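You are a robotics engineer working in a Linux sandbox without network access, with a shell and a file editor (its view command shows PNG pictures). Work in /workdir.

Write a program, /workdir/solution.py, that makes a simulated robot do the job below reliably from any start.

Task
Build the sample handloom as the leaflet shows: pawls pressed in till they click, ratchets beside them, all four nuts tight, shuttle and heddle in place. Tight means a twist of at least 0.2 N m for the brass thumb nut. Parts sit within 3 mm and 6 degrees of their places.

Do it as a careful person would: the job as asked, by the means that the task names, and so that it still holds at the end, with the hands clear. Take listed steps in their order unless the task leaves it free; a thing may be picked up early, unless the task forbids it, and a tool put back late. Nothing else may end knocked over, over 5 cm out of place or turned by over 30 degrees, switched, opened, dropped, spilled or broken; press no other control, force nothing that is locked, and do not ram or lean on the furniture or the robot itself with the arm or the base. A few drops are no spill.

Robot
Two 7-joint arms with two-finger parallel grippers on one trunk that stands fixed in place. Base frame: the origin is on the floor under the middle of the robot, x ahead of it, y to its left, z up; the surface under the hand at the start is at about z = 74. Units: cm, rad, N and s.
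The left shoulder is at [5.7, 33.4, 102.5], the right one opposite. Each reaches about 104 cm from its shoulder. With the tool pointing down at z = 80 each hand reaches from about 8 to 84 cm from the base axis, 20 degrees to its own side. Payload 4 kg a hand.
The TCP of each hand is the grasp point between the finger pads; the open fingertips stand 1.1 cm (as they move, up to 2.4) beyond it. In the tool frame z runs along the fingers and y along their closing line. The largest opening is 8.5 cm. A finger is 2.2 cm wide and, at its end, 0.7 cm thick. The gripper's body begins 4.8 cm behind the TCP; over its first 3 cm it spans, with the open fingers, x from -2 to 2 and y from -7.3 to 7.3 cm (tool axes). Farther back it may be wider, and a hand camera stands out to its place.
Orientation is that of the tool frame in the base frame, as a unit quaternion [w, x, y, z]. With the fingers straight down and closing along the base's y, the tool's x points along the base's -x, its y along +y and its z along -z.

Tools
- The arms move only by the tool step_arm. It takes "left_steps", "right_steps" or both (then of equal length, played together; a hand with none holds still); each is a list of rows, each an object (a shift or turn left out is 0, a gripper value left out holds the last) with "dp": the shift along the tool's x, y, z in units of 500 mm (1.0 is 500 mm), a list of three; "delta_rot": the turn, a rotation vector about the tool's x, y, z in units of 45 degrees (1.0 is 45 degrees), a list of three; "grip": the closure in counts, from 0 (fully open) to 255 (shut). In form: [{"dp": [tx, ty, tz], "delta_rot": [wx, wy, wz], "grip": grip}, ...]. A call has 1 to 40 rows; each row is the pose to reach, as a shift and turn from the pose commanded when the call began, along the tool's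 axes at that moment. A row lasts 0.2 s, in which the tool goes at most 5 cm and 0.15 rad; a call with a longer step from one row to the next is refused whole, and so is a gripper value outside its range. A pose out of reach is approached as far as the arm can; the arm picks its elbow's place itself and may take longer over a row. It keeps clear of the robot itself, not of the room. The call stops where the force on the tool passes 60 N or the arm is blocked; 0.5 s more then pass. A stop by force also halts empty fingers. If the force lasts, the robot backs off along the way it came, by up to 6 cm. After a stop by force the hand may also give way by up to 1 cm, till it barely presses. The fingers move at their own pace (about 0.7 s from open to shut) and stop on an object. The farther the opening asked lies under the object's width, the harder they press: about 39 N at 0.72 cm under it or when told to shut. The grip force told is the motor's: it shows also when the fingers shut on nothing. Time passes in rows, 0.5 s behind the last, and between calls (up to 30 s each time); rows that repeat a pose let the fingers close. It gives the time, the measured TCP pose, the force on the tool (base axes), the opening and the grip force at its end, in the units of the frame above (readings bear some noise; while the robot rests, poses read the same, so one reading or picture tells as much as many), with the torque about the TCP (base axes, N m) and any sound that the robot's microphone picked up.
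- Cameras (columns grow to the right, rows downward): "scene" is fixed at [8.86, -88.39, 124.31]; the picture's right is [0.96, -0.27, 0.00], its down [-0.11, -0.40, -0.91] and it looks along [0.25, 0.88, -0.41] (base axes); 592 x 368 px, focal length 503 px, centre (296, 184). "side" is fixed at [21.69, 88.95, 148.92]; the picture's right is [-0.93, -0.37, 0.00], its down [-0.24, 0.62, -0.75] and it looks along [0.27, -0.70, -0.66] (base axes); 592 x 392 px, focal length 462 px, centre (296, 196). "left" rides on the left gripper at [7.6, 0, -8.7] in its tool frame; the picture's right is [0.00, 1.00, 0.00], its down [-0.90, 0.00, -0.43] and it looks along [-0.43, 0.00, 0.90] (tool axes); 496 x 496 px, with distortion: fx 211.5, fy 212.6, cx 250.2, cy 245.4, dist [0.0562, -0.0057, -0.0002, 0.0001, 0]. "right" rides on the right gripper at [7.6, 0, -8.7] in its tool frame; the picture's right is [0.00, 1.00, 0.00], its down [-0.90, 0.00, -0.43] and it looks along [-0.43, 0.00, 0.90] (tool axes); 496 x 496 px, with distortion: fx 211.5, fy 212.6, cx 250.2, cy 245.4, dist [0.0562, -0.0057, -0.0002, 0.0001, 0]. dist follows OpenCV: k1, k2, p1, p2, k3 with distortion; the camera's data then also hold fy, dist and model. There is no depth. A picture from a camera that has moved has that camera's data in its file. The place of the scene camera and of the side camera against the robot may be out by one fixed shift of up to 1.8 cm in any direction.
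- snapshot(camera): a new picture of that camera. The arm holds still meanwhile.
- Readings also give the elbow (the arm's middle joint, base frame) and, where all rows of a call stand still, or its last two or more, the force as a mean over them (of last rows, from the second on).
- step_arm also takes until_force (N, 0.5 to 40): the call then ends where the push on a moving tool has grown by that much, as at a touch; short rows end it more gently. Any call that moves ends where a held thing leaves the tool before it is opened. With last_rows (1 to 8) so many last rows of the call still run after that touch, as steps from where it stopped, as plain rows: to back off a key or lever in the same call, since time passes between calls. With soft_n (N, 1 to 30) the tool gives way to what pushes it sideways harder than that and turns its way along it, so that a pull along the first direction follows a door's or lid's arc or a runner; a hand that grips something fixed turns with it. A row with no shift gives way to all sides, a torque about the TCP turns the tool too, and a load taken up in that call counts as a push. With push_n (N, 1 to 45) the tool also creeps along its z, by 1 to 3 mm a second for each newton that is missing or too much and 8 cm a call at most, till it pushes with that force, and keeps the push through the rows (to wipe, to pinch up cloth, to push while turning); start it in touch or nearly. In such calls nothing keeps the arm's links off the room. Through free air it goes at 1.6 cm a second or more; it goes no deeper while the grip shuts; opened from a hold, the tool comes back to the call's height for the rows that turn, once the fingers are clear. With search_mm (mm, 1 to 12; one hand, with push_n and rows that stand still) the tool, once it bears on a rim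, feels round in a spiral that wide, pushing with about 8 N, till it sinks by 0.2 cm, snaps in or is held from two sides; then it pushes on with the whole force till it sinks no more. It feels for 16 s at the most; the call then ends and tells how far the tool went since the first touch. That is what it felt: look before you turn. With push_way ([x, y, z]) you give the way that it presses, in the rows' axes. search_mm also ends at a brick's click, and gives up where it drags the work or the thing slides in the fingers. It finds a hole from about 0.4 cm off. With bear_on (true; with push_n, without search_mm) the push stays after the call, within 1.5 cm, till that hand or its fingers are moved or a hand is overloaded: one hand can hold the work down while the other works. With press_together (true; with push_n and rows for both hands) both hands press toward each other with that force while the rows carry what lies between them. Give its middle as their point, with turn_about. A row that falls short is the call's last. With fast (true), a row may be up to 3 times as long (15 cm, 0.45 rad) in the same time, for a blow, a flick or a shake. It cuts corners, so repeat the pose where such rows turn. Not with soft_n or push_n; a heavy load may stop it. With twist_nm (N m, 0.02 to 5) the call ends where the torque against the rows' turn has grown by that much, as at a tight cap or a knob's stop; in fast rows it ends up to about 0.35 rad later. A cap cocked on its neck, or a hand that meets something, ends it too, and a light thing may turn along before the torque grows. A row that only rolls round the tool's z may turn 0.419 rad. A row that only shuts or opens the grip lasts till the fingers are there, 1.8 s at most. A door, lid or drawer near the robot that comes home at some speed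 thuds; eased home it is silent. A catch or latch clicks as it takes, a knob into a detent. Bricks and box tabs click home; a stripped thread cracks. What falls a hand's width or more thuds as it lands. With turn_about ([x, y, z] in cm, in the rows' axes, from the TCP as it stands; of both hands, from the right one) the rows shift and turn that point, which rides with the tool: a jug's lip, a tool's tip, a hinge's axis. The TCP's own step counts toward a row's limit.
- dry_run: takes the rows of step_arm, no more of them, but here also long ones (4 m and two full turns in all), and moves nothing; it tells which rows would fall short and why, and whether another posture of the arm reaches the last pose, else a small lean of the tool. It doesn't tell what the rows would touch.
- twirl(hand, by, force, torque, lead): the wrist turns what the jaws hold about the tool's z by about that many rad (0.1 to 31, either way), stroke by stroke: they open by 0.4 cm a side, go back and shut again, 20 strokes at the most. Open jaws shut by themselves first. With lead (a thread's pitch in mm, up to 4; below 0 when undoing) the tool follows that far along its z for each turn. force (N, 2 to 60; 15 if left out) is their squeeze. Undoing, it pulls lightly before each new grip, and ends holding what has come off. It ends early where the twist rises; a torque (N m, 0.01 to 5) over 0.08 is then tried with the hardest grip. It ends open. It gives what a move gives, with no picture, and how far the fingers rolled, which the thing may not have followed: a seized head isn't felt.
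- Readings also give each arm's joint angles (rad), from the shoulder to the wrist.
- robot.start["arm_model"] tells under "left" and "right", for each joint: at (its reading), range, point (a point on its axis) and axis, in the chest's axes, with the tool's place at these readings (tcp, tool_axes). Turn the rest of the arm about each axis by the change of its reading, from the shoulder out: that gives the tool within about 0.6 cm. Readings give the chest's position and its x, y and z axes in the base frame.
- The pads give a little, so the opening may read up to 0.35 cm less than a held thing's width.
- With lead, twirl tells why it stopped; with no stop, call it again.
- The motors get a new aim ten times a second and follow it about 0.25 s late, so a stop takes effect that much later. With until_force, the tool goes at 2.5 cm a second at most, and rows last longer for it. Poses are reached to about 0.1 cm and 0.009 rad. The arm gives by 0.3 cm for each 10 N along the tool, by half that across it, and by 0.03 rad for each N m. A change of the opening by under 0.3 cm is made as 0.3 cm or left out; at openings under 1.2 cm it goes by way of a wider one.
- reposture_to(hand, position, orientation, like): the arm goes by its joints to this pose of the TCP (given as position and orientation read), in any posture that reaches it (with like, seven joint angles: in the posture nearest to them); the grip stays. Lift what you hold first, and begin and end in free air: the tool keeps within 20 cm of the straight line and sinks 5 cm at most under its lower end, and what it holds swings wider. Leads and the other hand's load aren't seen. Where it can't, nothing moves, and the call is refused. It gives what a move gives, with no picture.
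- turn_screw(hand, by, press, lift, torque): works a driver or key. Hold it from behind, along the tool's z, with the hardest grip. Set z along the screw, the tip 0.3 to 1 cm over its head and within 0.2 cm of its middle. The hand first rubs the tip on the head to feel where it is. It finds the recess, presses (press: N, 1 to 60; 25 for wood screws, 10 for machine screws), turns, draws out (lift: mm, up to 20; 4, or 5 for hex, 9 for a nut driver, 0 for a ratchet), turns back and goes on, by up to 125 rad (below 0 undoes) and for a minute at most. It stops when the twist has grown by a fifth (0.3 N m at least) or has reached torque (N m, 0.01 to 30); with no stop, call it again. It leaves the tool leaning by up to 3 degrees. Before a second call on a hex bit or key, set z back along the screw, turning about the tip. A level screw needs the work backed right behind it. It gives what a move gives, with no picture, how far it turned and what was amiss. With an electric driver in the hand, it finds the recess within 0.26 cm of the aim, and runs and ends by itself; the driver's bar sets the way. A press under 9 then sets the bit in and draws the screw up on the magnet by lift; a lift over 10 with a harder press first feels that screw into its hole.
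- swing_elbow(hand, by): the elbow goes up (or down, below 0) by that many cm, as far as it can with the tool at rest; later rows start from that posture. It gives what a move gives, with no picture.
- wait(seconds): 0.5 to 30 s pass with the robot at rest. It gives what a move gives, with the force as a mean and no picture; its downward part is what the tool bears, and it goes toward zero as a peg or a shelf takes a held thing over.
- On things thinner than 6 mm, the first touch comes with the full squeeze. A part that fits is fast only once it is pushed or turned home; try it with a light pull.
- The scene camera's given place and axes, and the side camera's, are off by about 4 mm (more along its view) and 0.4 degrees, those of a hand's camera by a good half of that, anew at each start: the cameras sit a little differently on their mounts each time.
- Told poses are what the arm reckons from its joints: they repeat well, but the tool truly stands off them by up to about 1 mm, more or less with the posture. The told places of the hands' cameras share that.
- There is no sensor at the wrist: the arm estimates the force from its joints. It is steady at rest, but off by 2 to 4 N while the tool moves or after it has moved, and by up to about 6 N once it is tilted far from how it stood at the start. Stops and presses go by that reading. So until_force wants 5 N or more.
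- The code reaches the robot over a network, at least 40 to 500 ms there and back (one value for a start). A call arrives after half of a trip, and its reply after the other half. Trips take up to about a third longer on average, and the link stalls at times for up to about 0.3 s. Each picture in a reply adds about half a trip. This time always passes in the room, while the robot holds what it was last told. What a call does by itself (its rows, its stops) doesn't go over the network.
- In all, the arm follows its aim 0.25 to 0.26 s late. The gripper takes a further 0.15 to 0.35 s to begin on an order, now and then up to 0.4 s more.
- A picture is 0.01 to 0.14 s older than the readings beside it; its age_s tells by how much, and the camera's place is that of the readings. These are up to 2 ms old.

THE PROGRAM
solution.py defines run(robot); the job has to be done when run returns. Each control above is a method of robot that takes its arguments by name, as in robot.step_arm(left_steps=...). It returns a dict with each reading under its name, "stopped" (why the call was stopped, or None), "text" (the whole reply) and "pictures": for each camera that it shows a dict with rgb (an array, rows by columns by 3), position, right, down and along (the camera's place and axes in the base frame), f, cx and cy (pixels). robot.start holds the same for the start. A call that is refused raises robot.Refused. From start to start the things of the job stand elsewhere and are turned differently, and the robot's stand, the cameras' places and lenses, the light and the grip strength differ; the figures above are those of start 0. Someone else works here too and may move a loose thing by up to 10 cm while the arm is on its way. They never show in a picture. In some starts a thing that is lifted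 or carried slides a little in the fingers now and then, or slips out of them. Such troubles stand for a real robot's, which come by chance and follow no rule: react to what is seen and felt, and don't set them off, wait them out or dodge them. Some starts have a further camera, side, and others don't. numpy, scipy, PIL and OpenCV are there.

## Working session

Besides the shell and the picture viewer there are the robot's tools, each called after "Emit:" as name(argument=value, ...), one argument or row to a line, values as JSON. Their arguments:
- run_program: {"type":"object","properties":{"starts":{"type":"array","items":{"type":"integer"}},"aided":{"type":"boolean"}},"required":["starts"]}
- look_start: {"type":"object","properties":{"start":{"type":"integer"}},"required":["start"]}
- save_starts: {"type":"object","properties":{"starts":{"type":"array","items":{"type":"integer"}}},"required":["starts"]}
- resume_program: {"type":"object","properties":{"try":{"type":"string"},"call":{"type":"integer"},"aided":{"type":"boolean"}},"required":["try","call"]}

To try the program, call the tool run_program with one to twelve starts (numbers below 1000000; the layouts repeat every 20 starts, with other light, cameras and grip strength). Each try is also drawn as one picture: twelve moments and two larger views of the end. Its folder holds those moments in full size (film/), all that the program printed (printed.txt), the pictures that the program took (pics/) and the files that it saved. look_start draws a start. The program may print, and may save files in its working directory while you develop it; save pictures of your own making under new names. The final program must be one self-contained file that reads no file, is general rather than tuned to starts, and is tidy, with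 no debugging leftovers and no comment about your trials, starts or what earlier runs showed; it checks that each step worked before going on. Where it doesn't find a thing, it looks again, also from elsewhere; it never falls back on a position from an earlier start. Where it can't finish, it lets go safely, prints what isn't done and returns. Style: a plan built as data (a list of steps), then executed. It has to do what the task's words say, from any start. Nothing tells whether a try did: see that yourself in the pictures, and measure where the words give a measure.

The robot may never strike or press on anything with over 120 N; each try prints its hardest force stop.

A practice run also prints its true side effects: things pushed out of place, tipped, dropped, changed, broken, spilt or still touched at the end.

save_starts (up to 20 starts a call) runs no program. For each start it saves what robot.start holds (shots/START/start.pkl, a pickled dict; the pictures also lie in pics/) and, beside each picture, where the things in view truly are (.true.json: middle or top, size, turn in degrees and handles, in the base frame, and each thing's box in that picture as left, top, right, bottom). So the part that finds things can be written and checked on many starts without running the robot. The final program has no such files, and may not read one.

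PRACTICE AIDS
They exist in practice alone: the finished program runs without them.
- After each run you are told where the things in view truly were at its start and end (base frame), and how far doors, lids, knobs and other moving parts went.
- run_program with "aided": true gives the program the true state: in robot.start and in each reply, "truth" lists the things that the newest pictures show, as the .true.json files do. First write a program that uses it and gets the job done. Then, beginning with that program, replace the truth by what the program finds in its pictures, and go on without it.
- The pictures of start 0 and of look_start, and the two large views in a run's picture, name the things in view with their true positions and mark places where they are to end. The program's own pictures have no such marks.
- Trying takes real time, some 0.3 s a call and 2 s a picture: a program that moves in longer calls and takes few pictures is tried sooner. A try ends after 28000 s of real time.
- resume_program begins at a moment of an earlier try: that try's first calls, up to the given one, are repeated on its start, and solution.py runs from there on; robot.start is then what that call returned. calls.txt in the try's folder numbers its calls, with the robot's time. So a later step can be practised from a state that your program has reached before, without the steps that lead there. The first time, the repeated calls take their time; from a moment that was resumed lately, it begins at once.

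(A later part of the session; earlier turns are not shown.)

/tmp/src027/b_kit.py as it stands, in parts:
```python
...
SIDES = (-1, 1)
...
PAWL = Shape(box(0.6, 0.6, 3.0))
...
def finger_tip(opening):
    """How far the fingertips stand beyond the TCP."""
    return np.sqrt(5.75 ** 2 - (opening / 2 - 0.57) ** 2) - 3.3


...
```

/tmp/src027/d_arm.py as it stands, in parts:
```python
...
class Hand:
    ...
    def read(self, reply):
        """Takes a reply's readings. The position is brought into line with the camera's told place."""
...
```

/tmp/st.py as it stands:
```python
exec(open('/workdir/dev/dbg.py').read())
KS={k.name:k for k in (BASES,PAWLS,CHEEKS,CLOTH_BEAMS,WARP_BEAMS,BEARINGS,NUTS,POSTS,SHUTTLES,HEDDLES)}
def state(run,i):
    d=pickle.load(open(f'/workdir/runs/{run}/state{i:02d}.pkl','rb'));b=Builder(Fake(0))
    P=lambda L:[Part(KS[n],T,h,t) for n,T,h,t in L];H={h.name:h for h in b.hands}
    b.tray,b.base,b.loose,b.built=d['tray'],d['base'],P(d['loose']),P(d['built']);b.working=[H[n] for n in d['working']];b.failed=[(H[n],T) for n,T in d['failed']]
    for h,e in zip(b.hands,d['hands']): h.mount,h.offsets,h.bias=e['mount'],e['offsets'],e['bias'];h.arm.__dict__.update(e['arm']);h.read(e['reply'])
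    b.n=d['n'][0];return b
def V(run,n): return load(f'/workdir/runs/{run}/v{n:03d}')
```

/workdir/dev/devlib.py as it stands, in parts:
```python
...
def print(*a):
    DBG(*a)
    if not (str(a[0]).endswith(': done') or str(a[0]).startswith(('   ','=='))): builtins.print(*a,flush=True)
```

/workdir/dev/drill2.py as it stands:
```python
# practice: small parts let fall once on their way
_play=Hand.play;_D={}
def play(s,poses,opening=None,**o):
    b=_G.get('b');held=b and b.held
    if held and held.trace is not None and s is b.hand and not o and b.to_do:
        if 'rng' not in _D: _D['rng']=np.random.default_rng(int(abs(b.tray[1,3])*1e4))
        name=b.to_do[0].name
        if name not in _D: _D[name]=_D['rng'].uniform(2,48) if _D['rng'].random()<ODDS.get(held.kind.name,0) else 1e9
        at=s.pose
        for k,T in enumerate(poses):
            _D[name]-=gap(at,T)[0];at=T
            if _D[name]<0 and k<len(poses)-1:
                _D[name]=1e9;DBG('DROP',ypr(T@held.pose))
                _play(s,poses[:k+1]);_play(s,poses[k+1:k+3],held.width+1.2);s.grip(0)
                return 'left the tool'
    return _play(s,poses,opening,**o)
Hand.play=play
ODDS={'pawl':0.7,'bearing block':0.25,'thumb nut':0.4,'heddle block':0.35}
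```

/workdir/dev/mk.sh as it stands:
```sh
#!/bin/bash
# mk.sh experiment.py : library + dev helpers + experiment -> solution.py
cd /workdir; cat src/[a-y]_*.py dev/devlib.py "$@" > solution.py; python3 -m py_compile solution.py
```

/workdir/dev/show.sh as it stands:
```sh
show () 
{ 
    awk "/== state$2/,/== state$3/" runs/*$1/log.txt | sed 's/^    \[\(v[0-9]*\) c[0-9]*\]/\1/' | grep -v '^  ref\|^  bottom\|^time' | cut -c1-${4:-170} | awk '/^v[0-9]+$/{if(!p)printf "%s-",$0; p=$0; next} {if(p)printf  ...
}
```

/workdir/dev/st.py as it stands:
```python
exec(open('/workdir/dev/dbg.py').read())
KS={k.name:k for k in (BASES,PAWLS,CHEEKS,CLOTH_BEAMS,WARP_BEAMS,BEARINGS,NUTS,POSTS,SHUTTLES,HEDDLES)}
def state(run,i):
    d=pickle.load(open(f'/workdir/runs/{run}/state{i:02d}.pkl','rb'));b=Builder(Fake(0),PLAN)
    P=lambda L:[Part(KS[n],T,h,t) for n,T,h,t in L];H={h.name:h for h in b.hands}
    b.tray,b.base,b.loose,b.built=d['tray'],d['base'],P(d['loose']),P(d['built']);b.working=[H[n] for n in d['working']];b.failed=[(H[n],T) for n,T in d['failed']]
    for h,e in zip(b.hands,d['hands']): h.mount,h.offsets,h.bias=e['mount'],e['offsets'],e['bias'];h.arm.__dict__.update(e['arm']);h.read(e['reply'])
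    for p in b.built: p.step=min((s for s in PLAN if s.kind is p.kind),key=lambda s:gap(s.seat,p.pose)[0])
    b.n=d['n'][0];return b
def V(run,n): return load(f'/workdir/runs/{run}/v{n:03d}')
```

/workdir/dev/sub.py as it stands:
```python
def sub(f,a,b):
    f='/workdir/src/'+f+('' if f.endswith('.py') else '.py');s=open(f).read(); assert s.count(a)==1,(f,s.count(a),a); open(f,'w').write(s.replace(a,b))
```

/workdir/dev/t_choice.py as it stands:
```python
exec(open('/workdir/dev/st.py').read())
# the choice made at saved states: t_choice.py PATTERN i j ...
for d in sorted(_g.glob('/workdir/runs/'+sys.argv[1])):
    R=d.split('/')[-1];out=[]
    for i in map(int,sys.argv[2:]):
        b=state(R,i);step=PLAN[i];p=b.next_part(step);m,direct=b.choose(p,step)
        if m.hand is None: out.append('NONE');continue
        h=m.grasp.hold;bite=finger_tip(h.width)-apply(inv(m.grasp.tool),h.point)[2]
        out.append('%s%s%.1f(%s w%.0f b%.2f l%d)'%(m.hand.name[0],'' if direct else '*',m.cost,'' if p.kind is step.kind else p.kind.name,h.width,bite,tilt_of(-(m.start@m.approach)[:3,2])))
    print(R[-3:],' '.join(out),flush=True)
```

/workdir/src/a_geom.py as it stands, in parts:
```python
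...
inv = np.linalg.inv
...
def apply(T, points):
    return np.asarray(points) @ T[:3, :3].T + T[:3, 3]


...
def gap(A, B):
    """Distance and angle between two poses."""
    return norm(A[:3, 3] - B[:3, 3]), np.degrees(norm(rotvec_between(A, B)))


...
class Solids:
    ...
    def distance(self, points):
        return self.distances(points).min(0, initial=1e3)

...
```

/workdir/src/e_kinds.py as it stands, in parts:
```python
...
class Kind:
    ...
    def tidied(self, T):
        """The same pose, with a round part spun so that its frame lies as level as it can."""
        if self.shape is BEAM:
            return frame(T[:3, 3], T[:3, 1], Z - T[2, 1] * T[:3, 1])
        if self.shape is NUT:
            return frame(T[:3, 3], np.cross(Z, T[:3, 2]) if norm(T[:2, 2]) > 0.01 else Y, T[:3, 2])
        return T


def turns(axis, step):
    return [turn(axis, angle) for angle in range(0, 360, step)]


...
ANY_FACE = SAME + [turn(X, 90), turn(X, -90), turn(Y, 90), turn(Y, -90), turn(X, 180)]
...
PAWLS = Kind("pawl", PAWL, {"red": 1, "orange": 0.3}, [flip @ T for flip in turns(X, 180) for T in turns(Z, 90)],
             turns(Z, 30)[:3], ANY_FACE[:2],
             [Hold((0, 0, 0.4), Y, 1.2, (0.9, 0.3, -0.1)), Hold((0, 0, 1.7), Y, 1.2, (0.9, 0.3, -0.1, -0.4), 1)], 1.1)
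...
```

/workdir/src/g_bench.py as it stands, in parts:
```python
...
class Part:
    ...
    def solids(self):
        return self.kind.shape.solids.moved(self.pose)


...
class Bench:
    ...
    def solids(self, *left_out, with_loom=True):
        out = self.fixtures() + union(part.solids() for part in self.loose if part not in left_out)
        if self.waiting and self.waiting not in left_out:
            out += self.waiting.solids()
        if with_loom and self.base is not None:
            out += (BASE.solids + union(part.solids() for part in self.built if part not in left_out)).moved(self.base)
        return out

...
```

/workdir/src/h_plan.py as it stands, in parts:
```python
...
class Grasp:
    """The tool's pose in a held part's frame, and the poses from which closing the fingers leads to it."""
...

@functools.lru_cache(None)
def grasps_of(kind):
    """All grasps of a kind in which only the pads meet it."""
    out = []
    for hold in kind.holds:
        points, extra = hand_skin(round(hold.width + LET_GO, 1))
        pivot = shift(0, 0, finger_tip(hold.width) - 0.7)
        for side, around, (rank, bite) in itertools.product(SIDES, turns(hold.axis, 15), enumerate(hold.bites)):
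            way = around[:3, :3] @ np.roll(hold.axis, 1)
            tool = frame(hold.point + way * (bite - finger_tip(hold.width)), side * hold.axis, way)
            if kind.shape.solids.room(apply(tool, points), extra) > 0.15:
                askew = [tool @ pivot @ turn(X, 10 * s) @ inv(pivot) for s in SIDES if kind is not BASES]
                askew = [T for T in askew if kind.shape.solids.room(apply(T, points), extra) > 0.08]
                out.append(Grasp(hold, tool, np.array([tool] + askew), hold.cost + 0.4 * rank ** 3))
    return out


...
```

```bash
cd /workdir && python3 - <<'EOF'
exec(open('/workdir/dev/sub.py').read())
sub('h_plan','''@functools.lru_cache(None)
def grasps_of(kind):''','''def overlap(kind, tool, width):
    """How far up the pads a part reaches, counted to 1 cm. The pads ride up on an edge that they hardly pass."""
    x, depth = np.mgrid[-1:1.1:0.25, 0.04:1:0.1].reshape(2, -1)
    faces = [apply(tool, np.c_[x, np.full_like(x, s * (width / 2 - 0.1)), finger_tip(width) - depth]) for s in SIDES]
    return min(depth[kind.shape.solids.distance(face) < 0].max(initial=0) for face in faces)


@functools.lru_cache(None)
def grasps_of(kind):''')
sub('h_plan','''                out.append(Grasp(hold, tool, np.array([tool] + askew), hold.cost + 0.4 * rank ** 3))
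''','''                shallow = max(0, 0.64 - overlap(kind, tool, hold.width))
                out.append(Grasp(hold, tool, np.array([tool] + askew), hold.cost + 0.4 * rank + 15 * shallow))
''')
sub('e_kinds','''             turns(Z, 30)[:3], ANY_FACE[:2],''','''             turns(Z, 30)[:3], ANY_FACE[:4:3],''')
sub('e_kinds','''        """The same pose, with a round part spun so that its frame lies as level as it can."""
''','''        """The same pose, with a round or square part spun so that its frame lies as level as it can."""
        if self.shape is PAWL:
            return min(T @ self.twins, key=lambda twin: abs(twin[2, 1]) - twin[2, 2] + gap(T, twin)[1] / 1000)
''')
EOF
cat > /tmp/a.py <<'EOF'
exec(open('/workdir/dev/st.py').read())
import collections
for k in KS.values():
    t0=time.process_time();G=grasps_of(k);C=collections.defaultdict(list)
    for g in G:
        h=g.hold;C[(h.point,h.width,round(finger_tip(h.width)-apply(inv(g.tool),h.point)[2],2))].append(overlap(k,g.tool,h.width))
    print(k.name,len(G),'%.1fs'%(time.process_time()-t0))
    for c,v in C.items():
        if min(v)<0.63: print('    ',c[0],c[1],float(c[2]),dict(collections.Counter(np.round(v,2).tolist())))
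EOF
OMP_NUM_THREADS=1 timeout 500 python3 -W ignore /tmp/a.py
```

```text
base 15 0.0s
pawl 336 0.4s
     (0, 0, 0.4) 1.2 -0.1 {0.94: 36, 0.74: 8, 0.44: 4}
     (0, 0, 1.7) 1.2 -0.1 {0.94: 36, 0.74: 8, 0.44: 4}
     (0, 0, 1.7) 1.2 -0.4 {0.94: 22, 0.84: 10, 0.44: 8, 0.14: 4, 0.64: 4}
cheek 328 1.1s
cloth beam 144 0.4s
warp beam 144 0.4s
bearing block 576 0.8s
     (-1.5, 0, 0) 2.0 -0.15 {0.54: 4, 0.84: 8, 0.94: 36}
     (0, 0, 0) 2.0 -0.15 {0.54: 6, 0.84: 8, 0.94: 34}
thumb nut 192 0.3s
     (0, 0, 0.25) 2.56 -0.05 {0.44: 4, 0.54: 12, 0.64: 32}
     (0, 0, -0.53) 2.56 0.6 {0.34: 2, 0.44: 4, 0.54: 4, 0.74: 4, 0.94: 34}
heddle block 432 0.8s
     (0, 0, 1.1) 2.0 0.6 {0.94: 36, 0.14: 8, 0.0: 4}
shuttle 276 0.4s
     (0, 0, 0) 2.6 0.3 {0.94: 12, 0.74: 8, 0.44: 4}
     (0, 4, 0) 2.6 0.3 {0.94: 18, 0.74: 8, 0.44: 4}
     (0, 7.5, 0) 2.6 0.3 {0.94: 18, 0.74: 8, 0.44: 4}
     (0, 11.5, 0) 2.6 0.3 {0.94: 24, 0.74: 8, 0.44: 4}
heddle 37 0.2s
     (0, 6.5, 3.7) 1.4 -0.2 {0.34: 4}
```

```bash
cd /workdir && python3 - <<'EOF'
exec(open('/workdir/dev/sub.py').read())
sub('h_plan','How far up the pads a part reaches, counted to 1 cm.','How far up the pads a part reaches.')
sub('h_plan','0.04:1:0.1','0.04:2:0.1')
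EOF
export OMP_NUM_THREADS=1; timeout 300 python3 -W ignore dev/t_chain.py pawl '027_start1[67]*';  timeout 200 python3 -W ignore dev/t_choice.py '027_start1[68]*' 8 9 14 15
```

```text
027_start162 rest 1 [41. -6.] l11.9 lean45>45 tilt0|OK cpu2
027_start163 rest 1 [30. -4.] l26.4 lean30>29 tilt89|r12.1 lean45>44 tilt0|OK cpu3
027_start164 rest 1 [29. -2.] l19.9 lean0>0 tilt90|l11.6 lean44>45 tilt0|OK cpu2
027_start167 rest 1 [25. -6.] l23.4 lean0>0 tilt90|r12.3 lean45>44 tilt0|OK cpu2
027_start168 rest 1 [ 44. -13.] r10.7 lean60>29 tilt0|OK cpu2
027_start169 rest 1 [33. -3.] l22.8 lean0>0 tilt89|l11.8 lean45>44 tilt0|OK cpu3
027_start170 rest 1 [44. -7.] l11.7 lean45>44 tilt0|OK cpu3
027_start172 rest 1 [ 43. -16.] l21.6 lean0>0 tilt89|l11.4 lean45>45 tilt0|OK cpu3
027_start173 rest 1 [31. -3.] r12.5 lean45>44 tilt0|OK cpu3
027_start175 rest 1 [48. -5.] l11.5 lean45>45 tilt0|OK cpu2
162 l2.5( w2 b0.00 l15) l1.8( w2 b0.00 l16) l1.2( w4 b0.60 l2) l3.4( w4 b0.60 l14)
163 l1.8( w2 b0.00 l0) l2.6( w2 b0.00 l0) l1.0( w4 b0.60 l0) l0.3( w4 b0.60 l6)
164 l5.8( w6 b0.00 l14) l*0.6(heddle block w4 b0.60 l0) l1.2( w4 b0.60 l0) l*25.2( w4 b0.20 l23)
167 l3.2( w6 b0.35 l2) l3.9( w2 b0.00 l15) l0.4( w4 b0.60 l0) l0.8( w4 b0.60 l0)
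168 r3.9( w2 b0.00 l14) l2.7( w2 b0.00 l0) l0.4( w4 b0.60 l0) l3.5( w4 b0.60 l15)
169 l6.1( w6 b0.00 l15) l5.4( w2 b-0.15 l29) l0.4( w4 b0.60 l0) l0.4( w4 b0.60 l0)
180 l3.1( w6 b0.35 l0) l*10.3( w2 b-0.00 l17) l2.7( w4 b0.60 l14) l*20.3( w4 b0.20 l15)
181 l*6.2( w2 b0.00 l14) l4.9( w6 b0.00 l15) l1.0( w4 b0.60 l0) l0.4( w4 b0.60 l0)
```

```bash
cd /workdir; OMP_NUM_THREADS=1 timeout 300 python3 -W ignore dev/t_sim.py -flat 5 && dev/mk.sh dev/log.py dev/drill2.py
```

```text
5 [64.5  2.3] t639 cpu32 {'rep': 1, 'pic': 109, 'short': 0} <flat [67. 18. -1.]> lc:L1.9 <flat [ 67.  22. -20.]> rc:L*23.8 wb:R2.1 cb:R0.6 lhb:L1.7 rhb:L*21.6 rhb:L*17.4 rhb:R0.1 s:R0.6 <flat [61. 24. 80.]> h:L*27.4 []
```

Emit:
run_program(
  starts=[182,183,184,185,186,187,188,190,193],
  aided=true,
)

```text
start 182: the program ran to its end; ended at 3081 s after 1277 calls; force stops 0; side effects: none; picture: runs/028_start182/film.png
truly, at the start (base frame, cm): loom cheek middle [64.5, 25.0, 77.3], turned -90.0 degrees; heddle block middle [74.2, 43.5, 77.7], turned -122.0 degrees; loom cheek middle [64.5, 30.2, 77.3], turned -90.0 degrees; heddle block middle [84.0, 40.3, 76.7], turned 43.0 degrees; warp beam middle [61.2, -13.9, 77.2], turned -90.0 degrees; cloth beam middle [61.2, -21.6, 77.2], turned -90.0 degrees; bearing block middle [54.7, 41.1, 75.5], turned -148.0 degrees; bearing block middle [50.1, 50.4, 75.3], turned 63.0 degrees; bearing block middle [47.6, 44.2, 75.5], turned 118.0 degrees; bearing block middle [65.5, 46.5, 75.5], turned -90.0 degrees; rigid heddle middle [64.5, 35.5, 79.2], turned 0.0 degrees; orange stick shuttle middle [64.5, -28.5, 76.2], turned 0.0 degrees; ratchet pawl middle [47.5, 0.5, 78.0], turned -90.0 degrees; ratchet pawl middle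 [47.5, -5.5, 78.0], turned -90.0 degrees; brass thumb nut middle [50.5, -36.1, 75.6], turned 164.0 degrees; brass thumb nut middle [55.0, -40.2, 74.8], turned 169.0 degrees
truly, at the end (base frame, cm): loom cheek middle [61.7, 17.5, 78.9], turned -90.0 degrees; heddle block middle [61.9, -5.5, 82.9], turned -90.0 degrees; loom cheek middle [61.9, -5.5, 78.9], turned -90.0 degrees; heddle block middle [61.8, 17.5, 82.9], turned 90.0 degrees; warp beam middle [71.9, 4.4, 81.1], turned -179.0 degrees; cloth beam middle [51.9, 4.2, 81.1], turned -180.0 degrees; bearing block middle [70.8, -5.4, 82.1], turned -89.0 degrees; bearing block middle [53.1, -5.6, 82.1], turned 90.0 degrees; bearing block middle [52.8, 17.4, 82.1], turned 90.0 degrees; bearing block middle [70.7, 17.6, 82.1], turned -89.0 degrees; rigid heddle middle [61.9, 6.1, 86.6], turned -90.0 degrees; orange stick shuttle middle [58.0, 6.0, 81.1], turned -89.0 degrees; ratchet pawl middle [54.9, -8.2, 78.3], turned -90.0 degrees; ratchet pawl middle [69.0, -8.1, 78.3], turned -90.0 degrees; brass thumb nut middle [69.1, -5.5, 83.6], turned -107.0 degrees; brass thumb nut middle [68.9, 17.5, 83.6], turned 180.0 degrees
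front left bearing block: a bearing block slipped out of the left hand
front right bearing block: a bearing block slipped out of the left hand
back left nut: a thumb nut slipped out of the right hand
front left nut: the right arm refuses a move (row 1 steps farther than a row can; nothing moved)
front left nut: a thumb nut slipped out of the right hand
front left nut: a thumb nut slipped out of the left hand
back right nut: a thumb nut slipped out of the right hand
back right nut: a thumb nut slipped out of the right hand
left heddle block: a heddle block slipped out of the left hand
right heddle block: no hand can take the heddle block as it lies
right heddle block: no hand can take the heddle block as it lies
right heddle block: no hand can take the heddle block as it lies

start 183: the program ran to its end; ended at 1905 s after 666 calls; force stops 0; side effects: none; picture: runs/028_start183/film.png
truly, at the start (base frame, cm): loom cheek middle [49.5, 20.0, 77.3], turned -90.0 degrees; heddle block middle [57.7, 38.8, 77.6], turned -126.0 degrees; loom cheek middle [49.5, 25.2, 77.3], turned -90.0 degrees; heddle block middle [65.6, 43.4, 76.7], turned -19.0 degrees; warp beam middle [46.1, -18.9, 77.2], turned -90.0 degrees; cloth beam middle [46.1, -26.6, 77.2], turned -90.0 degrees; bearing block middle [32.5, 40.9, 75.5], turned -83.0 degrees; bearing block middle [40.7, 41.8, 75.5], turned 123.0 degrees; bearing block middle [36.1, 34.5, 75.5], turned -114.0 degrees; bearing block middle [49.2, 41.1, 75.5], turned 9.0 degrees; rigid heddle middle [49.5, 30.5, 79.2], turned 0.0 degrees; orange stick shuttle middle [49.5, -33.5, 76.2], turned 0.0 degrees; ratchet pawl middle [32.5, -4.5, 78.0], turned -90.0 degrees; ratchet pawl middle [32.5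, -10.5, 78.0], turned -90.0 degrees; brass thumb nut middle [37.0, -44.6, 74.9], turned -71.0 degrees; brass thumb nut middle [49.2, -44.9, 75.3], turned 4.0 degrees
truly, at the end (base frame, cm): loom cheek middle [49.7, 13.4, 78.9], turned -91.0 degrees; heddle block middle [49.4, -9.7, 82.9], turned -91.0 degrees; loom cheek middle [49.4, -9.7, 78.9], turned -91.0 degrees; heddle block middle [49.6, 13.4, 82.9], turned 89.0 degrees; warp beam middle [59.5, 0.1, 81.1], turned 179.0 degrees; cloth beam middle [39.5, 0.3, 81.1], turned 179.0 degrees; bearing block middle [40.5, -9.6, 82.1], turned 90.0 degrees; bearing block middle [40.7, 13.4, 82.1], turned 89.0 degrees; bearing block middle [58.2, -9.8, 82.1], turned -91.0 degrees; bearing block middle [58.5, 13.3, 82.1], turned -91.0 degrees; rigid heddle middle [49.5, 1.8, 86.6], turned -91.0 degrees; orange stick shuttle middle [45.7, 2.0, 81.1], turned 90.0 degrees; ratchet pawl middle [42.3, -12.2, 78.3], turned -91.0 degrees; ratchet pawl middle [56.4, -12.3, 78.3], turned -1.0 degrees; brass thumb nut middle [56.5, -9.7, 83.6], turned -82.0 degrees; brass thumb nut middle [42.2, -9.6, 83.6], turned -125.0 degrees
heddle: a heddle slipped out of the left hand

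start 184: the program ran to its end; ended at 2849 s after 1191 calls; force stops 0; side effects: none; picture: runs/028_start184/film.png
truly, at the start (base frame, cm): loom cheek middle [44.5, 15.0, 77.3], turned -90.0 degrees; heddle block middle [34.7, 32.6, 77.5], turned -75.0 degrees; loom cheek middle [44.5, 20.2, 77.3], turned -90.0 degrees; heddle block middle [61.8, 26.6, 76.7], turned 36.0 degrees; warp beam middle [41.2, -23.9, 77.2], turned -90.0 degrees; cloth beam middle [41.2, -31.6, 77.2], turned -90.0 degrees; bearing block middle [36.3, 28.5, 75.5], turned -92.0 degrees; bearing block middle [28.2, 40.4, 75.3], turned -144.0 degrees; bearing block middle [45.5, 31.0, 75.5], turned -90.0 degrees; bearing block middle [25.3, 30.7, 75.5], turned 177.0 degrees; rigid heddle middle [44.5, 25.5, 79.2], turned 0.0 degrees; orange stick shuttle middle [44.5, -38.5, 76.2], turned 0.0 degrees; ratchet pawl middle [27.5, -9.5, 78.0], turned -90.0 degrees; ratchet pawl middle [27.5, -15.5, 78.0], turned -90.0 degrees; brass thumb nut middle [30.3, -46.0, 75.6], turned 26.0 degrees; brass thumb nut middle [36.0, -50.0, 75.3], turned -171.0 degrees
truly, at the end (base frame, cm): loom cheek middle [44.4, 8.9, 78.9], turned -90.0 degrees; heddle block middle [38.7, 17.3, 77.5], turned -61.0 degrees; loom cheek middle [44.5, -14.1, 78.9], turned -90.0 degrees; heddle block middle [61.8, 26.6, 76.7], turned 36.0 degrees; warp beam middle [54.5, -4.2, 81.1], turned -180.0 degrees; cloth beam middle [34.5, -4.3, 81.1], turned -180.0 degrees; bearing block middle [53.5, -14.1, 82.1], turned -89.0 degrees; bearing block middle [35.6, -14.2, 82.1], turned 90.0 degrees; bearing block middle [53.2, 8.9, 82.1], turned -89.0 degrees; bearing block middle [35.5,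 8.7, 82.1], turned 90.0 degrees; rigid heddle middle [44.5, 25.5, 79.2], turned 0.0 degrees; orange stick shuttle middle [44.5, -38.5, 76.2], turned 0.0 degrees; ratchet pawl middle [37.5, -16.8, 78.3], turned 1.0 degrees; ratchet pawl middle [51.6, -16.7, 78.3], turned -90.0 degrees; brass thumb nut middle [51.5, 8.9, 83.6], turned 8.0 degrees; brass thumb nut middle [36.0, -50.0, 75.3], turned -171.0 degrees
back pawl: a pawl slipped out of the right hand
front pawl: a pawl slipped out of the right hand
back left bearing block: a bearing block slipped out of the left hand
front left bearing block: the bearing block is no longer where it was
A bearing block is no longer where it was.
front right bearing block: a bearing block slipped out of the left hand
back left nut: a thumb nut slipped out of the right hand
back right nut: a thumb nut slipped out of the right hand
back right nut: no hand can take the thumb nut as it lies
A thumb nut is no longer where it was.
A thumb nut is no longer where it was.
A thumb nut is no longer where it was.
A thumb nut is no longer where it was.
front right nut: no hand can take the thumb nut as it lies
A thumb nut is no longer where it was.
front right nut: no hand can take the thumb nut as it lies
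A thumb nut is no longer where it was.
A thumb nut is no longer where it was.
A thumb nut is no longer where it was.
A thumb nut is no longer where it was.
front right nut: the thumb nut is no longer where it was
A thumb nut is no longer where it was.
A thumb nut is no longer where it was.
A thumb nut is no longer where it was.
A thumb nut is no longer where it was.
Stopped: the front right nut could not be put in. Not done: front right nut, left heddle block, right heddle block, shuttle, heddle.

start 185: the program ran to its end; ended at 2731 s after 1100 calls; force stops 0; side effects: none; picture: runs/028_start185/film.png
truly, at the start (base frame, cm): loom cheek middle [64.5, 20.0, 77.3], turned -90.0 degrees; heddle block middle [84.4, 40.5, 75.0], turned 63.0 degrees; loom cheek middle [64.5, 25.2, 77.3], turned -90.0 degrees; heddle block middle [81.6, 32.3, 76.7], turned 26.0 degrees; warp beam middle [61.2, -18.9, 77.2], turned -90.0 degrees; cloth beam middle [61.2, -26.6, 77.2], turned -90.0 degrees; bearing block middle [56.0, 36.0, 75.5], turned 90.0 degrees; bearing block middle [57.7, 43.2, 75.5], turned 132.0 degrees; bearing block middle [48.4, 37.1, 75.5], turned -99.0 degrees; bearing block middle [65.5, 41.5, 75.5], turned -90.0 degrees; rigid heddle middle [64.5, 30.5, 79.2], turned 0.0 degrees; orange stick shuttle middle [64.5, -33.5, 76.2], turned 0.0 degrees; ratchet pawl middle [47.5, -4.5, 78.0], turned -90.0 degrees; ratchet pawl middle [47.5, -10.5, 78.0], turned -90.0 degrees; brass thumb nut middle [51.4, -44.4, 75.1], turned -161.0 degrees; brass thumb nut middle [57.0, -38.2, 75.6], turned 58.0 degrees
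truly, at the end (base frame, cm): loom cheek middle [64.5, 13.6, 78.9], turned -90.0 degrees; heddle block middle [64.3, -9.4, 82.9], turned -91.0 degrees; loom cheek middle [64.3, -9.4, 78.9], turned -90.0 degrees; heddle block middle [64.5, 13.6, 82.9], turned 89.0 degrees; warp beam middle [74.4, 0.4, 81.1], turned 179.0 degrees; cloth beam middle [54.4, 0.5, 81.1], turned 179.0 degrees; bearing block middle [55.5, -9.2, 82.1], turned 89.0 degrees; bearing block middle [55.6, 13.7, 82.1], turned 90.0 degrees; bearing block middle [73.3, -9.3, 82.1], turned -91.0 degrees; bearing block middle [73.5, 13.6, 82.1], turned -91.0 degrees; rigid heddle middle [64.4, 2.1, 86.6], turned 89.0 degrees; orange stick shuttle middle [60.7, 2.1, 81.1], turned 89.0 degrees; ratchet pawl middle [71.4, -12.0, 78.3], turned -90.0 degrees; ratchet pawl middle [57.3, -11.9, 78.3], turned -2.0 degrees; brass thumb nut middle [71.6, -9.4, 83.6], turned -173.0 degrees; brass thumb nut middle [71.7, 13.6, 83.6], turned 52.0 degrees
back pawl: a pawl slipped out of the right hand
front left bearing block: a bearing block slipped out of the left hand
back right bearing block: a bearing block slipped out of the left hand
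front right bearing block: a bearing block slipped out of the left hand
A bearing block is no longer where it was.
front left nut: a thumb nut slipped out of the right hand
back right nut: a thumb nut slipped out of the right hand
front right nut: a thumb nut slipped out of the right hand
right heddle block: no hand can take the heddle block as it lies

start 186: the program ran to its end; ended at 2381 s after 953 calls; force stops 0; side effects: none; picture: runs/028_start186/film.png
truly, at the start (base frame, cm): loom cheek middle [49.5, 20.0, 77.3], turned -90.0 degrees; heddle block middle [32.2, 23.7, 77.5], turned 15.0 degrees; loom cheek middle [49.5, 25.2, 77.3], turned -90.0 degrees; heddle block middle [67.8, 25.7, 76.7], turned 136.0 degrees; warp beam middle [46.2, -18.9, 77.2], turned -90.0 degrees; cloth beam middle [46.2, -26.6, 77.2], turned -90.0 degrees; bearing block middle [41.3, 35.5, 75.5], turned -153.0 degrees; bearing block middle [33.6, 45.0, 75.3], turned -73.0 degrees; bearing block middle [52.7, 37.2, 75.5], turned -60.0 degrees; bearing block middle [30.9, 30.5, 75.5], turned 33.0 degrees; rigid heddle middle [49.5, 30.5, 79.2], turned 0.0 degrees; orange stick shuttle middle [49.5, -33.5, 76.2], turned 0.0 degrees; ratchet pawl middle [32.5, -4.5, 78.0], turned -90.0 degrees; ratchet pawl middle [32.5, -10.5, 78.0], turned -90.0 degrees; brass thumb nut middle [41.8, -45.2, 74.8], turned -5.0 degrees; brass thumb nut middle [48.3, -38.0, 75.6], turned 118.0 degrees
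truly, at the end (base frame, cm): loom cheek middle [50.5, 14.8, 78.9], turned -93.0 degrees; heddle block middle [32.2, 23.7, 77.5], turned 15.0 degrees; loom cheek middle [49.4, -8.1, 78.9], turned -93.0 degrees; heddle block middle [67.8, 25.7, 76.7], turned 136.0 degrees; warp beam middle [59.8, 1.1, 81.1], turned 177.0 degrees; cloth beam middle [39.9, 2.2, 81.1], turned 177.0 degrees; bearing block middle [59.5, 14.4, 82.1], turned -93.0 degrees; bearing block middle [41.6, 15.2, 82.1], turned 87.0 degrees; bearing block middle [58.3, -8.6, 82.1], turned -93.0 degrees; bearing block middle [40.4, -7.7, 82.1], turned 88.0 degrees; rigid heddle middle [49.5, 30.5, 79.2], turned 0.0 degrees; orange stick shuttle middle [49.5, -33.5, 76.2], turned 0.0 degrees; ratchet pawl middle [56.3, -11.1, 78.3], turned -92.0 degrees; ratchet pawl middle [42.2, -10.3, 78.3], turned -93.0 degrees; brass thumb nut middle [56.6, -8.5, 83.6], turned -21.0 degrees; brass thumb nut middle [63.2, -10.2, 75.6], turned 68.0 degrees
back left nut: a thumb nut slipped out of the right hand
A thumb nut is no longer where it was.
A thumb nut is no longer where it was.
front right nut: no hand can take the thumb nut as it lies
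A thumb nut is no longer where it was.
A thumb nut is no longer where it was.
A thumb nut is no longer where it was.
front right nut: no hand can take the thumb nut as it lies
front right nut: no hand can take the thumb nut as it lies
A thumb nut is no longer where it was.
A thumb nut is no longer where it was.
front right nut: the thumb nut is no longer where it was
A thumb nut is no longer where it was.
A thumb nut is no longer where it was.
A thumb nut is no longer where it was.
A thumb nut is no longer where it was.
A thumb nut is no longer where it was.
Stopped: the front right nut could not be put in. Not done: front right nut, left heddle block, right heddle block, shuttle, heddle.

start 187: the program ran to its end; ended at 2869 s after 1046 calls; force stops 0; side effects: none; picture: runs/028_start187/film.png
truly, at the start (base frame, cm): loom cheek middle [44.5, 20.0, 77.3], turned -90.0 degrees; heddle block middle [54.5, 36.0, 77.7], turned 90.0 degrees; loom cheek middle [44.5, 25.2, 77.3], turned -90.0 degrees; heddle block middle [63.1, 33.9, 76.7], turned 128.0 degrees; warp beam middle [41.2, -18.9, 77.2], turned -90.0 degrees; cloth beam middle [41.2, -26.6, 77.2], turned -90.0 degrees; bearing block middle [39.2, 36.2, 75.5], turned 1.0 degrees; bearing block middle [32.3, 44.0, 75.5], turned 38.0 degrees; bearing block middle [45.5, 36.0, 75.5], turned -90.0 degrees; bearing block middle [25.9, 41.7, 75.5], turned -28.0 degrees; rigid heddle middle [44.5, 30.5, 79.2], turned 0.0 degrees; orange stick shuttle middle [44.5, -33.5, 76.2], turned 0.0 degrees; ratchet pawl middle [27.5, -4.5, 78.0], turned -90.0 degrees; ratchet pawl middle [27.5, -10.5, 78.0], turned -90.0 degrees; brass thumb nut middle [33.4, -38.5, 75.6], turned -180.0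 degrees; brass thumb nut middle [34.5, -44.5, 74.9], turned 76.0 degrees
truly, at the end (base frame, cm): loom cheek middle [44.1, 13.8, 78.9], turned -89.0 degrees; heddle block middle [44.4, -9.2, 82.9], turned -89.0 degrees; loom cheek middle [44.5, -9.2, 78.9], turned -89.0 degrees; heddle block middle [44.1, 13.9, 82.9], turned 91.0 degrees; warp beam middle [54.3, 0.8, 81.1], turned -179.0 degrees; cloth beam middle [34.3, 0.6, 81.1], turned -179.0 degrees; bearing block middle [35.4, 13.7, 82.1], turned 91.0 degrees; bearing block middle [53.2, 13.9, 82.1], turned -89.0 degrees; bearing block middle [53.3, -9.0, 82.1], turned -89.0 degrees; bearing block middle [35.5, -9.3, 82.1], turned 91.0 degrees; rigid heddle middle [44.3, 2.3, 86.6], turned -89.0 degrees; orange stick shuttle middle [40.5, 2.2, 81.1], turned -89.0 degrees; ratchet pawl middle [51.5, -11.7, 78.3], turned -89.0 degrees; ratchet pawl middle [37.4, -11.8, 78.3], turned -179.0 degrees; brass thumb nut middle [37.0, 13.8, 83.6], turned 178.0 degrees; brass thumb nut middle [51.7, -9.1, 83.6], turned 73.0 degrees
front pawl: a pawl slipped out of the left hand
front pawl: no hand can take the pawl as it lies
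right cheek: a cheek slipped out of the left hand
back left nut: a thumb nut slipped out of the right hand
front right nut: no hand can take the thumb nut as it lies
front right nut: a thumb nut slipped out of the right hand
front right nut: a thumb nut slipped out of the right hand
left heddle block: a heddle block slipped out of the left hand
right heddle block: a heddle block slipped out of the left hand

start 188: the program ran to its end; ended at 676 s after 319 calls; force stops 0; side effects: none; picture: runs/028_start188/film.png
truly, at the start (base frame, cm): loom cheek middle [64.5, 15.0, 77.3], turned -90.0 degrees; heddle block middle [74.5, 31.0, 77.7], turned 90.0 degrees; loom cheek middle [69.8, 20.5, 77.3], turned 92.0 degrees; heddle block middle [83.2, 27.9, 76.7], turned 37.0 degrees; warp beam middle [61.2, -23.9, 77.2], turned -90.0 degrees; cloth beam middle [61.2, -31.6, 77.2], turned -90.0 degrees; bearing block middle [52.9, 30.5, 75.5], turned -76.0 degrees; bearing block middle [53.5, 37.7, 75.5], turned -95.0 degrees; bearing block middle [63.4, 32.2, 75.5], turned 104.0 degrees; bearing block middle [65.5, 36.5, 75.5], turned -90.0 degrees; rigid heddle middle [64.5, 25.5, 79.2], turned 0.0 degrees; orange stick shuttle middle [64.5, -38.5, 76.2], turned 0.0 degrees; ratchet pawl middle [47.5, -9.5, 78.0], turned -90.0 degrees; ratchet pawl middle [47.5, -15.5, 78.0], turned -90.0 degrees; brass thumb nut middle [54.5, -43.5, 75.6], turned 163.0 degrees; brass thumb nut middle [59.8, -47.7, 75.6], turned 165.0 degrees
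truly, at the end (base frame, cm): loom cheek middle [64.5, 15.0, 77.3], turned -90.0 degrees; heddle block middle [74.5, 31.0, 77.7], turned 90.0 degrees; loom cheek middle [69.8, 20.5, 77.3], turned 92.0 degrees; heddle block middle [83.2, 27.9, 76.7], turned 37.0 degrees; warp beam middle [61.1, -23.9, 77.2], turned -90.0 degrees; cloth beam middle [61.1, -31.6, 77.2], turned -90.0 degrees; bearing block middle [52.9, 30.5, 75.5], turned -76.0 degrees; bearing block middle [53.5, 37.7, 75.5], turned -95.0 degrees; bearing block middle [63.4, 32.2, 75.5], turned 104.0 degrees; bearing block middle [65.5, 36.5, 75.5], turned -90.0 degrees; rigid heddle middle [64.5, 25.5, 79.2], turned 0.0 degrees; orange stick shuttle middle [64.5, -38.5, 76.2], turned 0.0 degrees; ratchet pawl middle [70.0, -16.3, 78.3], turned -90.0 degrees; ratchet pawl middle [75.5, -21.4, 75.4], turned 171.0 degrees; brass thumb nut middle [54.5, -43.5, 75.6], turned 163.0 degrees; brass thumb nut middle [59.8, -47.7, 75.6], turned 165.0 degrees
back pawl: a pawl slipped out of the right hand
front pawl: no hand can take the pawl as it lies
front pawl: no hand can take the pawl as it lies
front pawl: no hand can take the pawl as it lies
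front pawl: no hand can take the pawl as it lies
front pawl: no hand can take the pawl as it lies
front pawl: no hand can take the pawl as it lies
front pawl: no hand can take the pawl as it lies
front pawl: no hand can take the pawl as it lies
front pawl: no hand can take the pawl as it lies
Stopped: the front pawl could not be put in. Not done: front pawl, left cheek, right cheek, warp beam, cloth beam, back left bearing block, front left bearing block, back right bearing block, front right bearing block, back left nut, front left nut, back right nut, front right nut, left heddle block, right heddle block, shuttle, heddle.

start 190: the program ran to its end; ended at 2675 s after 1030 calls; force stops 0; side effects: none; picture: runs/028_start190/film.png
truly, at the start (base frame, cm): loom cheek middle [60.6, 20.5, 77.3], turned -94.0 degrees; heddle block middle [70.0, 33.6, 77.5], turned -91.0 degrees; loom cheek middle [64.5, 25.2, 77.3], turned -90.0 degrees; heddle block middle [80.9, 41.0, 76.7], turned -75.0 degrees; warp beam middle [61.2, -18.9, 77.2], turned -90.0 degrees; cloth beam middle [61.2, -26.6, 77.2], turned -90.0 degrees; bearing block middle [55.7, 39.0, 75.5], turned -171.0 degrees; bearing block middle [45.8, 34.1, 75.5], turned -69.0 degrees; bearing block middle [66.2, 38.0, 75.5], turned 92.0 degrees; bearing block middle [65.5, 41.5, 75.5], turned -90.0 degrees; rigid heddle middle [64.5, 30.5, 79.2], turned 0.0 degrees; orange stick shuttle middle [64.5, -33.5, 76.2], turned 0.0 degrees; ratchet pawl middle [47.5, -4.5, 78.0], turned -90.0 degrees; ratchet pawl middle [47.5, -10.5, 78.0], turned -90.0 degrees; brass thumb nut middle [53.7, -45.4, 74.8], turned 59.0 degrees; brass thumb nut middle [64.0, -44.2, 75.2], turned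 17.0 degrees
truly, at the end (base frame, cm): loom cheek middle [64.5, 13.9, 78.9], turned -90.0 degrees; heddle block middle [64.4, 13.9, 82.9], turned 90.0 degrees; loom cheek middle [64.3, -9.1, 78.9], turned -90.0 degrees; heddle block middle [64.3, -9.1, 82.9], turned -90.0 degrees; warp beam middle [74.4, 0.6, 81.1], turned 180.0 degrees; cloth beam middle [54.4, 0.8, 81.1], turned 180.0 degrees; bearing block middle [73.3, 13.8, 82.1], turned -91.0 degrees; bearing block middle [55.5, 13.8, 82.1], turned 90.0 degrees; bearing block middle [55.4, -9.2, 82.1], turned 90.0 degrees; bearing block middle [73.2, -9.2, 82.1], turned -91.0 degrees; rigid heddle middle [64.4, 2.4, 86.6], turned 90.0 degrees; orange stick shuttle middle [60.6, 2.4, 81.1], turned 90.0 degrees; ratchet pawl middle [57.3, -11.7, 78.3], turned -90.0 degrees; ratchet pawl middle [71.4, -11.7, 78.3], turned -90.0 degrees; brass thumb nut middle [57.2, 13.9, 83.6], turned 26.0 degrees; brass thumb nut middle [57.1, -9.1, 83.6], turned -20.0 degrees
back left nut: a thumb nut slipped out of the right hand
back left nut: a thumb nut slipped out of the right hand
back right nut: a thumb nut slipped out of the right hand
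back right nut: a thumb nut slipped out of the right hand
left heddle block: a heddle block slipped out of the left hand
left heddle block: a heddle block slipped out of the left hand
shuttle: a shuttle slipped out of the right hand

start 193: the program ran to its end; ended at 2262 s after 900 calls; force stops 0; side effects: none; picture: runs/028_start193/film.png
truly, at the start (base frame, cm): loom cheek middle [49.5, 25.0, 77.3], turned -90.0 degrees; heddle block middle [32.9, 44.2, 77.5], turned -42.0 degrees; loom cheek middle [49.5, 30.2, 77.3], turned -90.0 degrees; heddle block middle [67.5, 48.2, 76.7], turned -55.0 degrees; warp beam middle [46.2, -13.9, 77.2], turned -90.0 degrees; cloth beam middle [46.2, -21.6, 77.2], turned -90.0 degrees; bearing block middle [39.1, 41.7, 75.5], turned 116.0 degrees; bearing block middle [40.0, 48.5, 75.5], turned -93.0 degrees; bearing block middle [51.0, 40.3, 75.5], turned 132.0 degrees; bearing block middle [30.8, 33.4, 75.5], turned -141.0 degrees; rigid heddle middle [49.5, 35.5, 79.2], turned 0.0 degrees; orange stick shuttle middle [49.5, -28.5, 76.2], turned 0.0 degrees; ratchet pawl middle [32.5, 0.5, 78.0], turned -90.0 degrees; ratchet pawl middle [32.5, -5.5, 78.0], turned -90.0 degrees; brass thumb nut middle [35.6, -39.5, 74.9], turned -10.0 degrees; brass thumb nut middle [47.1, -39.9, 74.8], turned -93.0 degrees
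truly, at the end (base frame, cm): loom cheek middle [50.2, 19.4, 78.9], turned -92.0 degrees; heddle block middle [49.4, -3.6, 82.9], turned -92.0 degrees; loom cheek middle [49.4, -3.6, 78.9], turned -92.0 degrees; heddle block middle [50.2, 19.5, 82.9], turned 88.0 degrees; warp beam middle [59.7, 5.8, 81.1], turned 178.0 degrees; cloth beam middle [39.7, 6.6, 81.1], turned 178.0 degrees; bearing block middle [41.3, 19.7, 82.1], turned 88.0 degrees; bearing block middle [59.1, 19.1, 82.1], turned -92.0 degrees; bearing block middle [58.2, -3.9, 82.1], turned -93.0 degrees; bearing block middle [40.5, -3.4, 82.1], turned 88.0 degrees; rigid heddle middle [49.9, 7.9, 86.6], turned 88.0 degrees; orange stick shuttle middle [46.0, 8.2, 81.1], turned -92.0 degrees; ratchet pawl middle [42.3, -6.0, 78.3], turned -92.0 degrees; ratchet pawl middle [56.4, -6.4, 78.3], turned -92.0 degrees; brass thumb nut middle [42.2, -3.4, 83.6], turned -83.0 degrees; brass thumb nut middle [42.9, 19.6, 83.6], turned -115.0 degrees
back pawl: a pawl slipped out of the right hand
front pawl: no hand can take the pawl as it lies
front left nut: a thumb nut slipped out of the right hand
front right nut: a thumb nut slipped out of the right hand
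right heddle block: a heddle block slipped out of the left hand
```

```bash
cd /workdir; source dev/show.sh; show 028_start186 10 14 170 | grep -v "  confirm\|  base\|twirled\|unwind" | head -90
```

```text
== state10 at call 360
v104-v105 examined thumb nut [48.47 -37.94 75.56 0 0 0] 0.76 2
move back left nut right True 1.08 [48.47 -37.94 77.67 60 0 -180] [57.89 14.52 85.71 56.96 0 -180] (0 0 0.25) 3.96
v106-v106   take right [48.46 -37.93 75.52 60 0 0] by [0.01 0.01 -0.04 0 0 0] 0.76 0.78 75
  held 2.64 [0.05 0.03 -0.03 0.1 0.31 0.08] [-1.4 -0.8 0.7]
v107-v107 DROP [60.01 -14.42 88.53 58.37 -0.05 0.01]
back left nut: a thumb nut slipped out of the right hand
v111-v114 found thumb nut [52.22 -36.8 75.86 -89.8 33.14 0] 0.68
v118-v119 examined thumb nut [61.57 -42.43 75.51 0 0 0] 0.80 2
move back left nut right True 1.07 [61.57 -42.43 77.62 60 0 180] [57.88 14.51 85.71 57.05 0 180] (0 0 0.25) 3.96
v120-v120   take right [61.56 -42.43 75.51 60 0 0] by [0 0.01 0 0 0 0] 0.80 0.75 75
  held 2.52 [0.03 -0.02 -0.02 0 0.36 -0.07] [-1.8 -0.3 -1.1]
v121-v122   in hand ([0 0 0] 0.79) 48
  lowered [-0.02 0.06 -0.09] [-2 -1.9 4.8]
back left nut: done
== state11 at call 452
v128-v129 examined thumb nut [54.16 -39.96 75.52 0 0 0] 0.79 2
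move front left nut right True 0.08 [54.16 -39.96 77.63 90 0 -180] [43.46 15.24 85.71 87.12 0 -180] (0 0 0.25) 3.96
v130-v130   take right [54.15 -39.97 75.53 90 0 0] by [0 0.01 0 0 0 0] 0.78 0.78 75
  held 2.72 [-0.06 0 0.01 -0.08 0 0] [-0.7 -1.5 -1.6]
v131-v132   in hand ([0 0 0] 0.82) 54
  lowered [-0.01 0.02 -0.09] [-2.8 -1.5 3.7]
front left nut: done
== state12 at call 491
v138-v139 examined thumb nut [42 -45.19 74.77 0 0 0] 0.79 2
move back right nut right True 0.08 [42 -45.19 76.87 -90 0 -180] [56.68 -8.46 85.71 -92.97 0 180] (0 0 0.25) 3.96
v140-v140   take right [42.01 -45.2 74.75 -90 0 0] by [0 0.01 -0.02 0 0 0] 0.78 0.77 75
  held 2.72 [0.02 -0.01 0.01 -0.16 0.16 0.16] [-1.5 -1.8 0.1]
v141-v142   in hand ([0 0 0] 0.81) 53
  lowered [-0.01 -0.01 -0.05] [-0.8 -2.2 0.2]
back right nut: done
== state13 at call 528
v148-v149 examined thumb nut [52.61 -35.62 77.22 -180 0 -180] 0.20 2
v150-v150 examined thumb nut [52.06 -36.4 75.68 -83.36 25.26 0] 0.07 3
A thumb nut is no longer where it was.
v151-v169 found thumb nut [55.49 53.84 75.23 -6.15 58.37 180] 0.45
v170-v171 examined thumb nut [55.18 53.05 75.59 4.93 43 0] 0.26 2
v172-v172 examined thumb nut [55.55 53.86 75.09 180 0 180] 0.30 3
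A thumb nut is no longer where it was.
v173-v176 found thumb nut [56.97 51.82 75.12 17.38 74 0] 0.57
v177-v178 examined thumb nut [56.84 52.5 74.91 13.12 73.2 0] 0.51 2
v179-v179 examined thumb nut [56.97 51.9 74.83 17.03 75.82 0] 0.57 3
front right nut: no hand can take the thumb nut as it lies
v183-v184 examined thumb nut [57.17 52.08 75.66 -154.92 72.62 -180] 0.54 2
v185-v185 examined thumb nut [56.95 51.97 74.55 16.82 78.21 0] 0.49 3
A thumb nut is no longer where it was.
v186-v189 found thumb nut [56.5 57.56 75.23 170.3 63.11 -180] 0.44
v190-v191 examined thumb nut [56.18 57.62 76.38 -13.36 38.85 180] 0.29 2
v192-v192 examined thumb nut [56.28 57.51 76.03 167.34 10.65 180] 0.32 3
A thumb nut is no longer where it was.
v193-v196 found thumb nut [56.99 51.11 74.78 19.75 90 0] 0.62
v197-v198 examined thumb nut [56.98 51.71 74.82 17.07 78.31 0] 0.55 2
v199-v199 examined thumb nut [56.93 51.59 75.11 14.9 77.81 0] 0.48 3
A thumb nut is no longer where it was.
v200-v218 found thumb nut [57.2 50.7 74.73 18.87 90 0] 0.54
v219-v220 examined thumb nut [57.6 51.22 74.8 18.77 84.26 180] 0.64 2
front right nut: no hand can take the thumb nut as it lies
v224-v225 examined thumb nut [57.01 51.39 74.9 19.7 81.78 0] 0.56 2
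v226-v226 examined thumb nut [56.94 51.36 75.11 19.16 90 0] 0.44 3
found thumb nut [56.99 51.37 75.02 19.44 81.28 0] 0.51
front right nut: no hand can take the thumb nut as it lies
v237-v242 found shuttle [49.7 -33.47 76.31 89.97 0 -0.02] 0.72
found thumb nut [55.78 51.09 75.19 -159.99 90 180] 0.51
found heddle [49.6 30.55 79.11 90.02 0.12 0.04] 0.90
found heddle block [32.29 23.73 77.41 -75.95 0 0] 0.83
found heddle block [67.9 25.78 76.61 46.3 0.01 -0.02] 0.81
v243-v244 examined thumb nut [55.9 51.04 75.14 18.26 89.04 0] 0.36 2
v245-v245 examined thumb nut [55.92 51.06 75.14 17.96 68.04 0] 0.42 3
found thumb nut [56.54 57.35 74.95 6.51 73.49 180] 0.46
A thumb nut is no longer where it was.
v246-v247 examined thumb nut [55.75 57.63 75.81 -9.6 30.99 180] 0.25 2
v248-v248 examined thumb nut [56.57 57.36 75.06 -43.37 25.84 180] 0.22 3
found thumb nut [56.95 51.15 75.45 -160.49 90 -180] 0.49
A thumb nut is no longer where it was.
v249-v250 examined thumb nut [56.98 51.33 74.99 18.24 89.99 0] 0.46 2
v251-v251 examined thumb nut [56.78 51.43 76.85 16.88 85.75 0] 0.37 3
found thumb nut [56.91 52.98 75.84 -159.87 85.69 -180] 0.42
move front right nut left False 24.92 [56.2 54.24 77.75 27.65 -8.68 139.71] [44.71 -21.57 78.48 -10 -15 180] (0 0 0.25) 3.96
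v252-v252   take left [56.92 52.95 75.92 -76.82 59.76 -98.51] by [-0.05 -0.06 -0.01 0 -0.23 -0.35] 0.37 0.28 70
front right nut: the thumb nut is no longer where it was
v256-v257 examined thumb nut [56.99 52.14 76.84 17.86 81.75 180] 0.46 2
v258-v258 examined thumb nut [56.67 52.88 76.6 3.24 36.26 180] 0.34 3
A thumb nut is no longer where it was.
v259-v262 found thumb nut [57.12 50.9 74.93 17.03 89.99 0] 0.52
v263-v264 examined thumb nut [57.13 50.79 74.78 18.45 87.03 0] 0.52 2
v265-v265 examined thumb nut [56.97 51.49 74.74 18.87 81.39 0] 0.47 3
A thumb nut is no longer where it was.
v266-v269 found thumb nut [55.48 54.32 74.87 -180 0 180] 0.50
v270-v271 examined thumb nut [55.02 53.76 75.57 9.01 65.29 180] 0.48 2
v272-v272 examined thumb nut [55.28 54.33 74.67 6.92 60.52 180] 0.38 3
```

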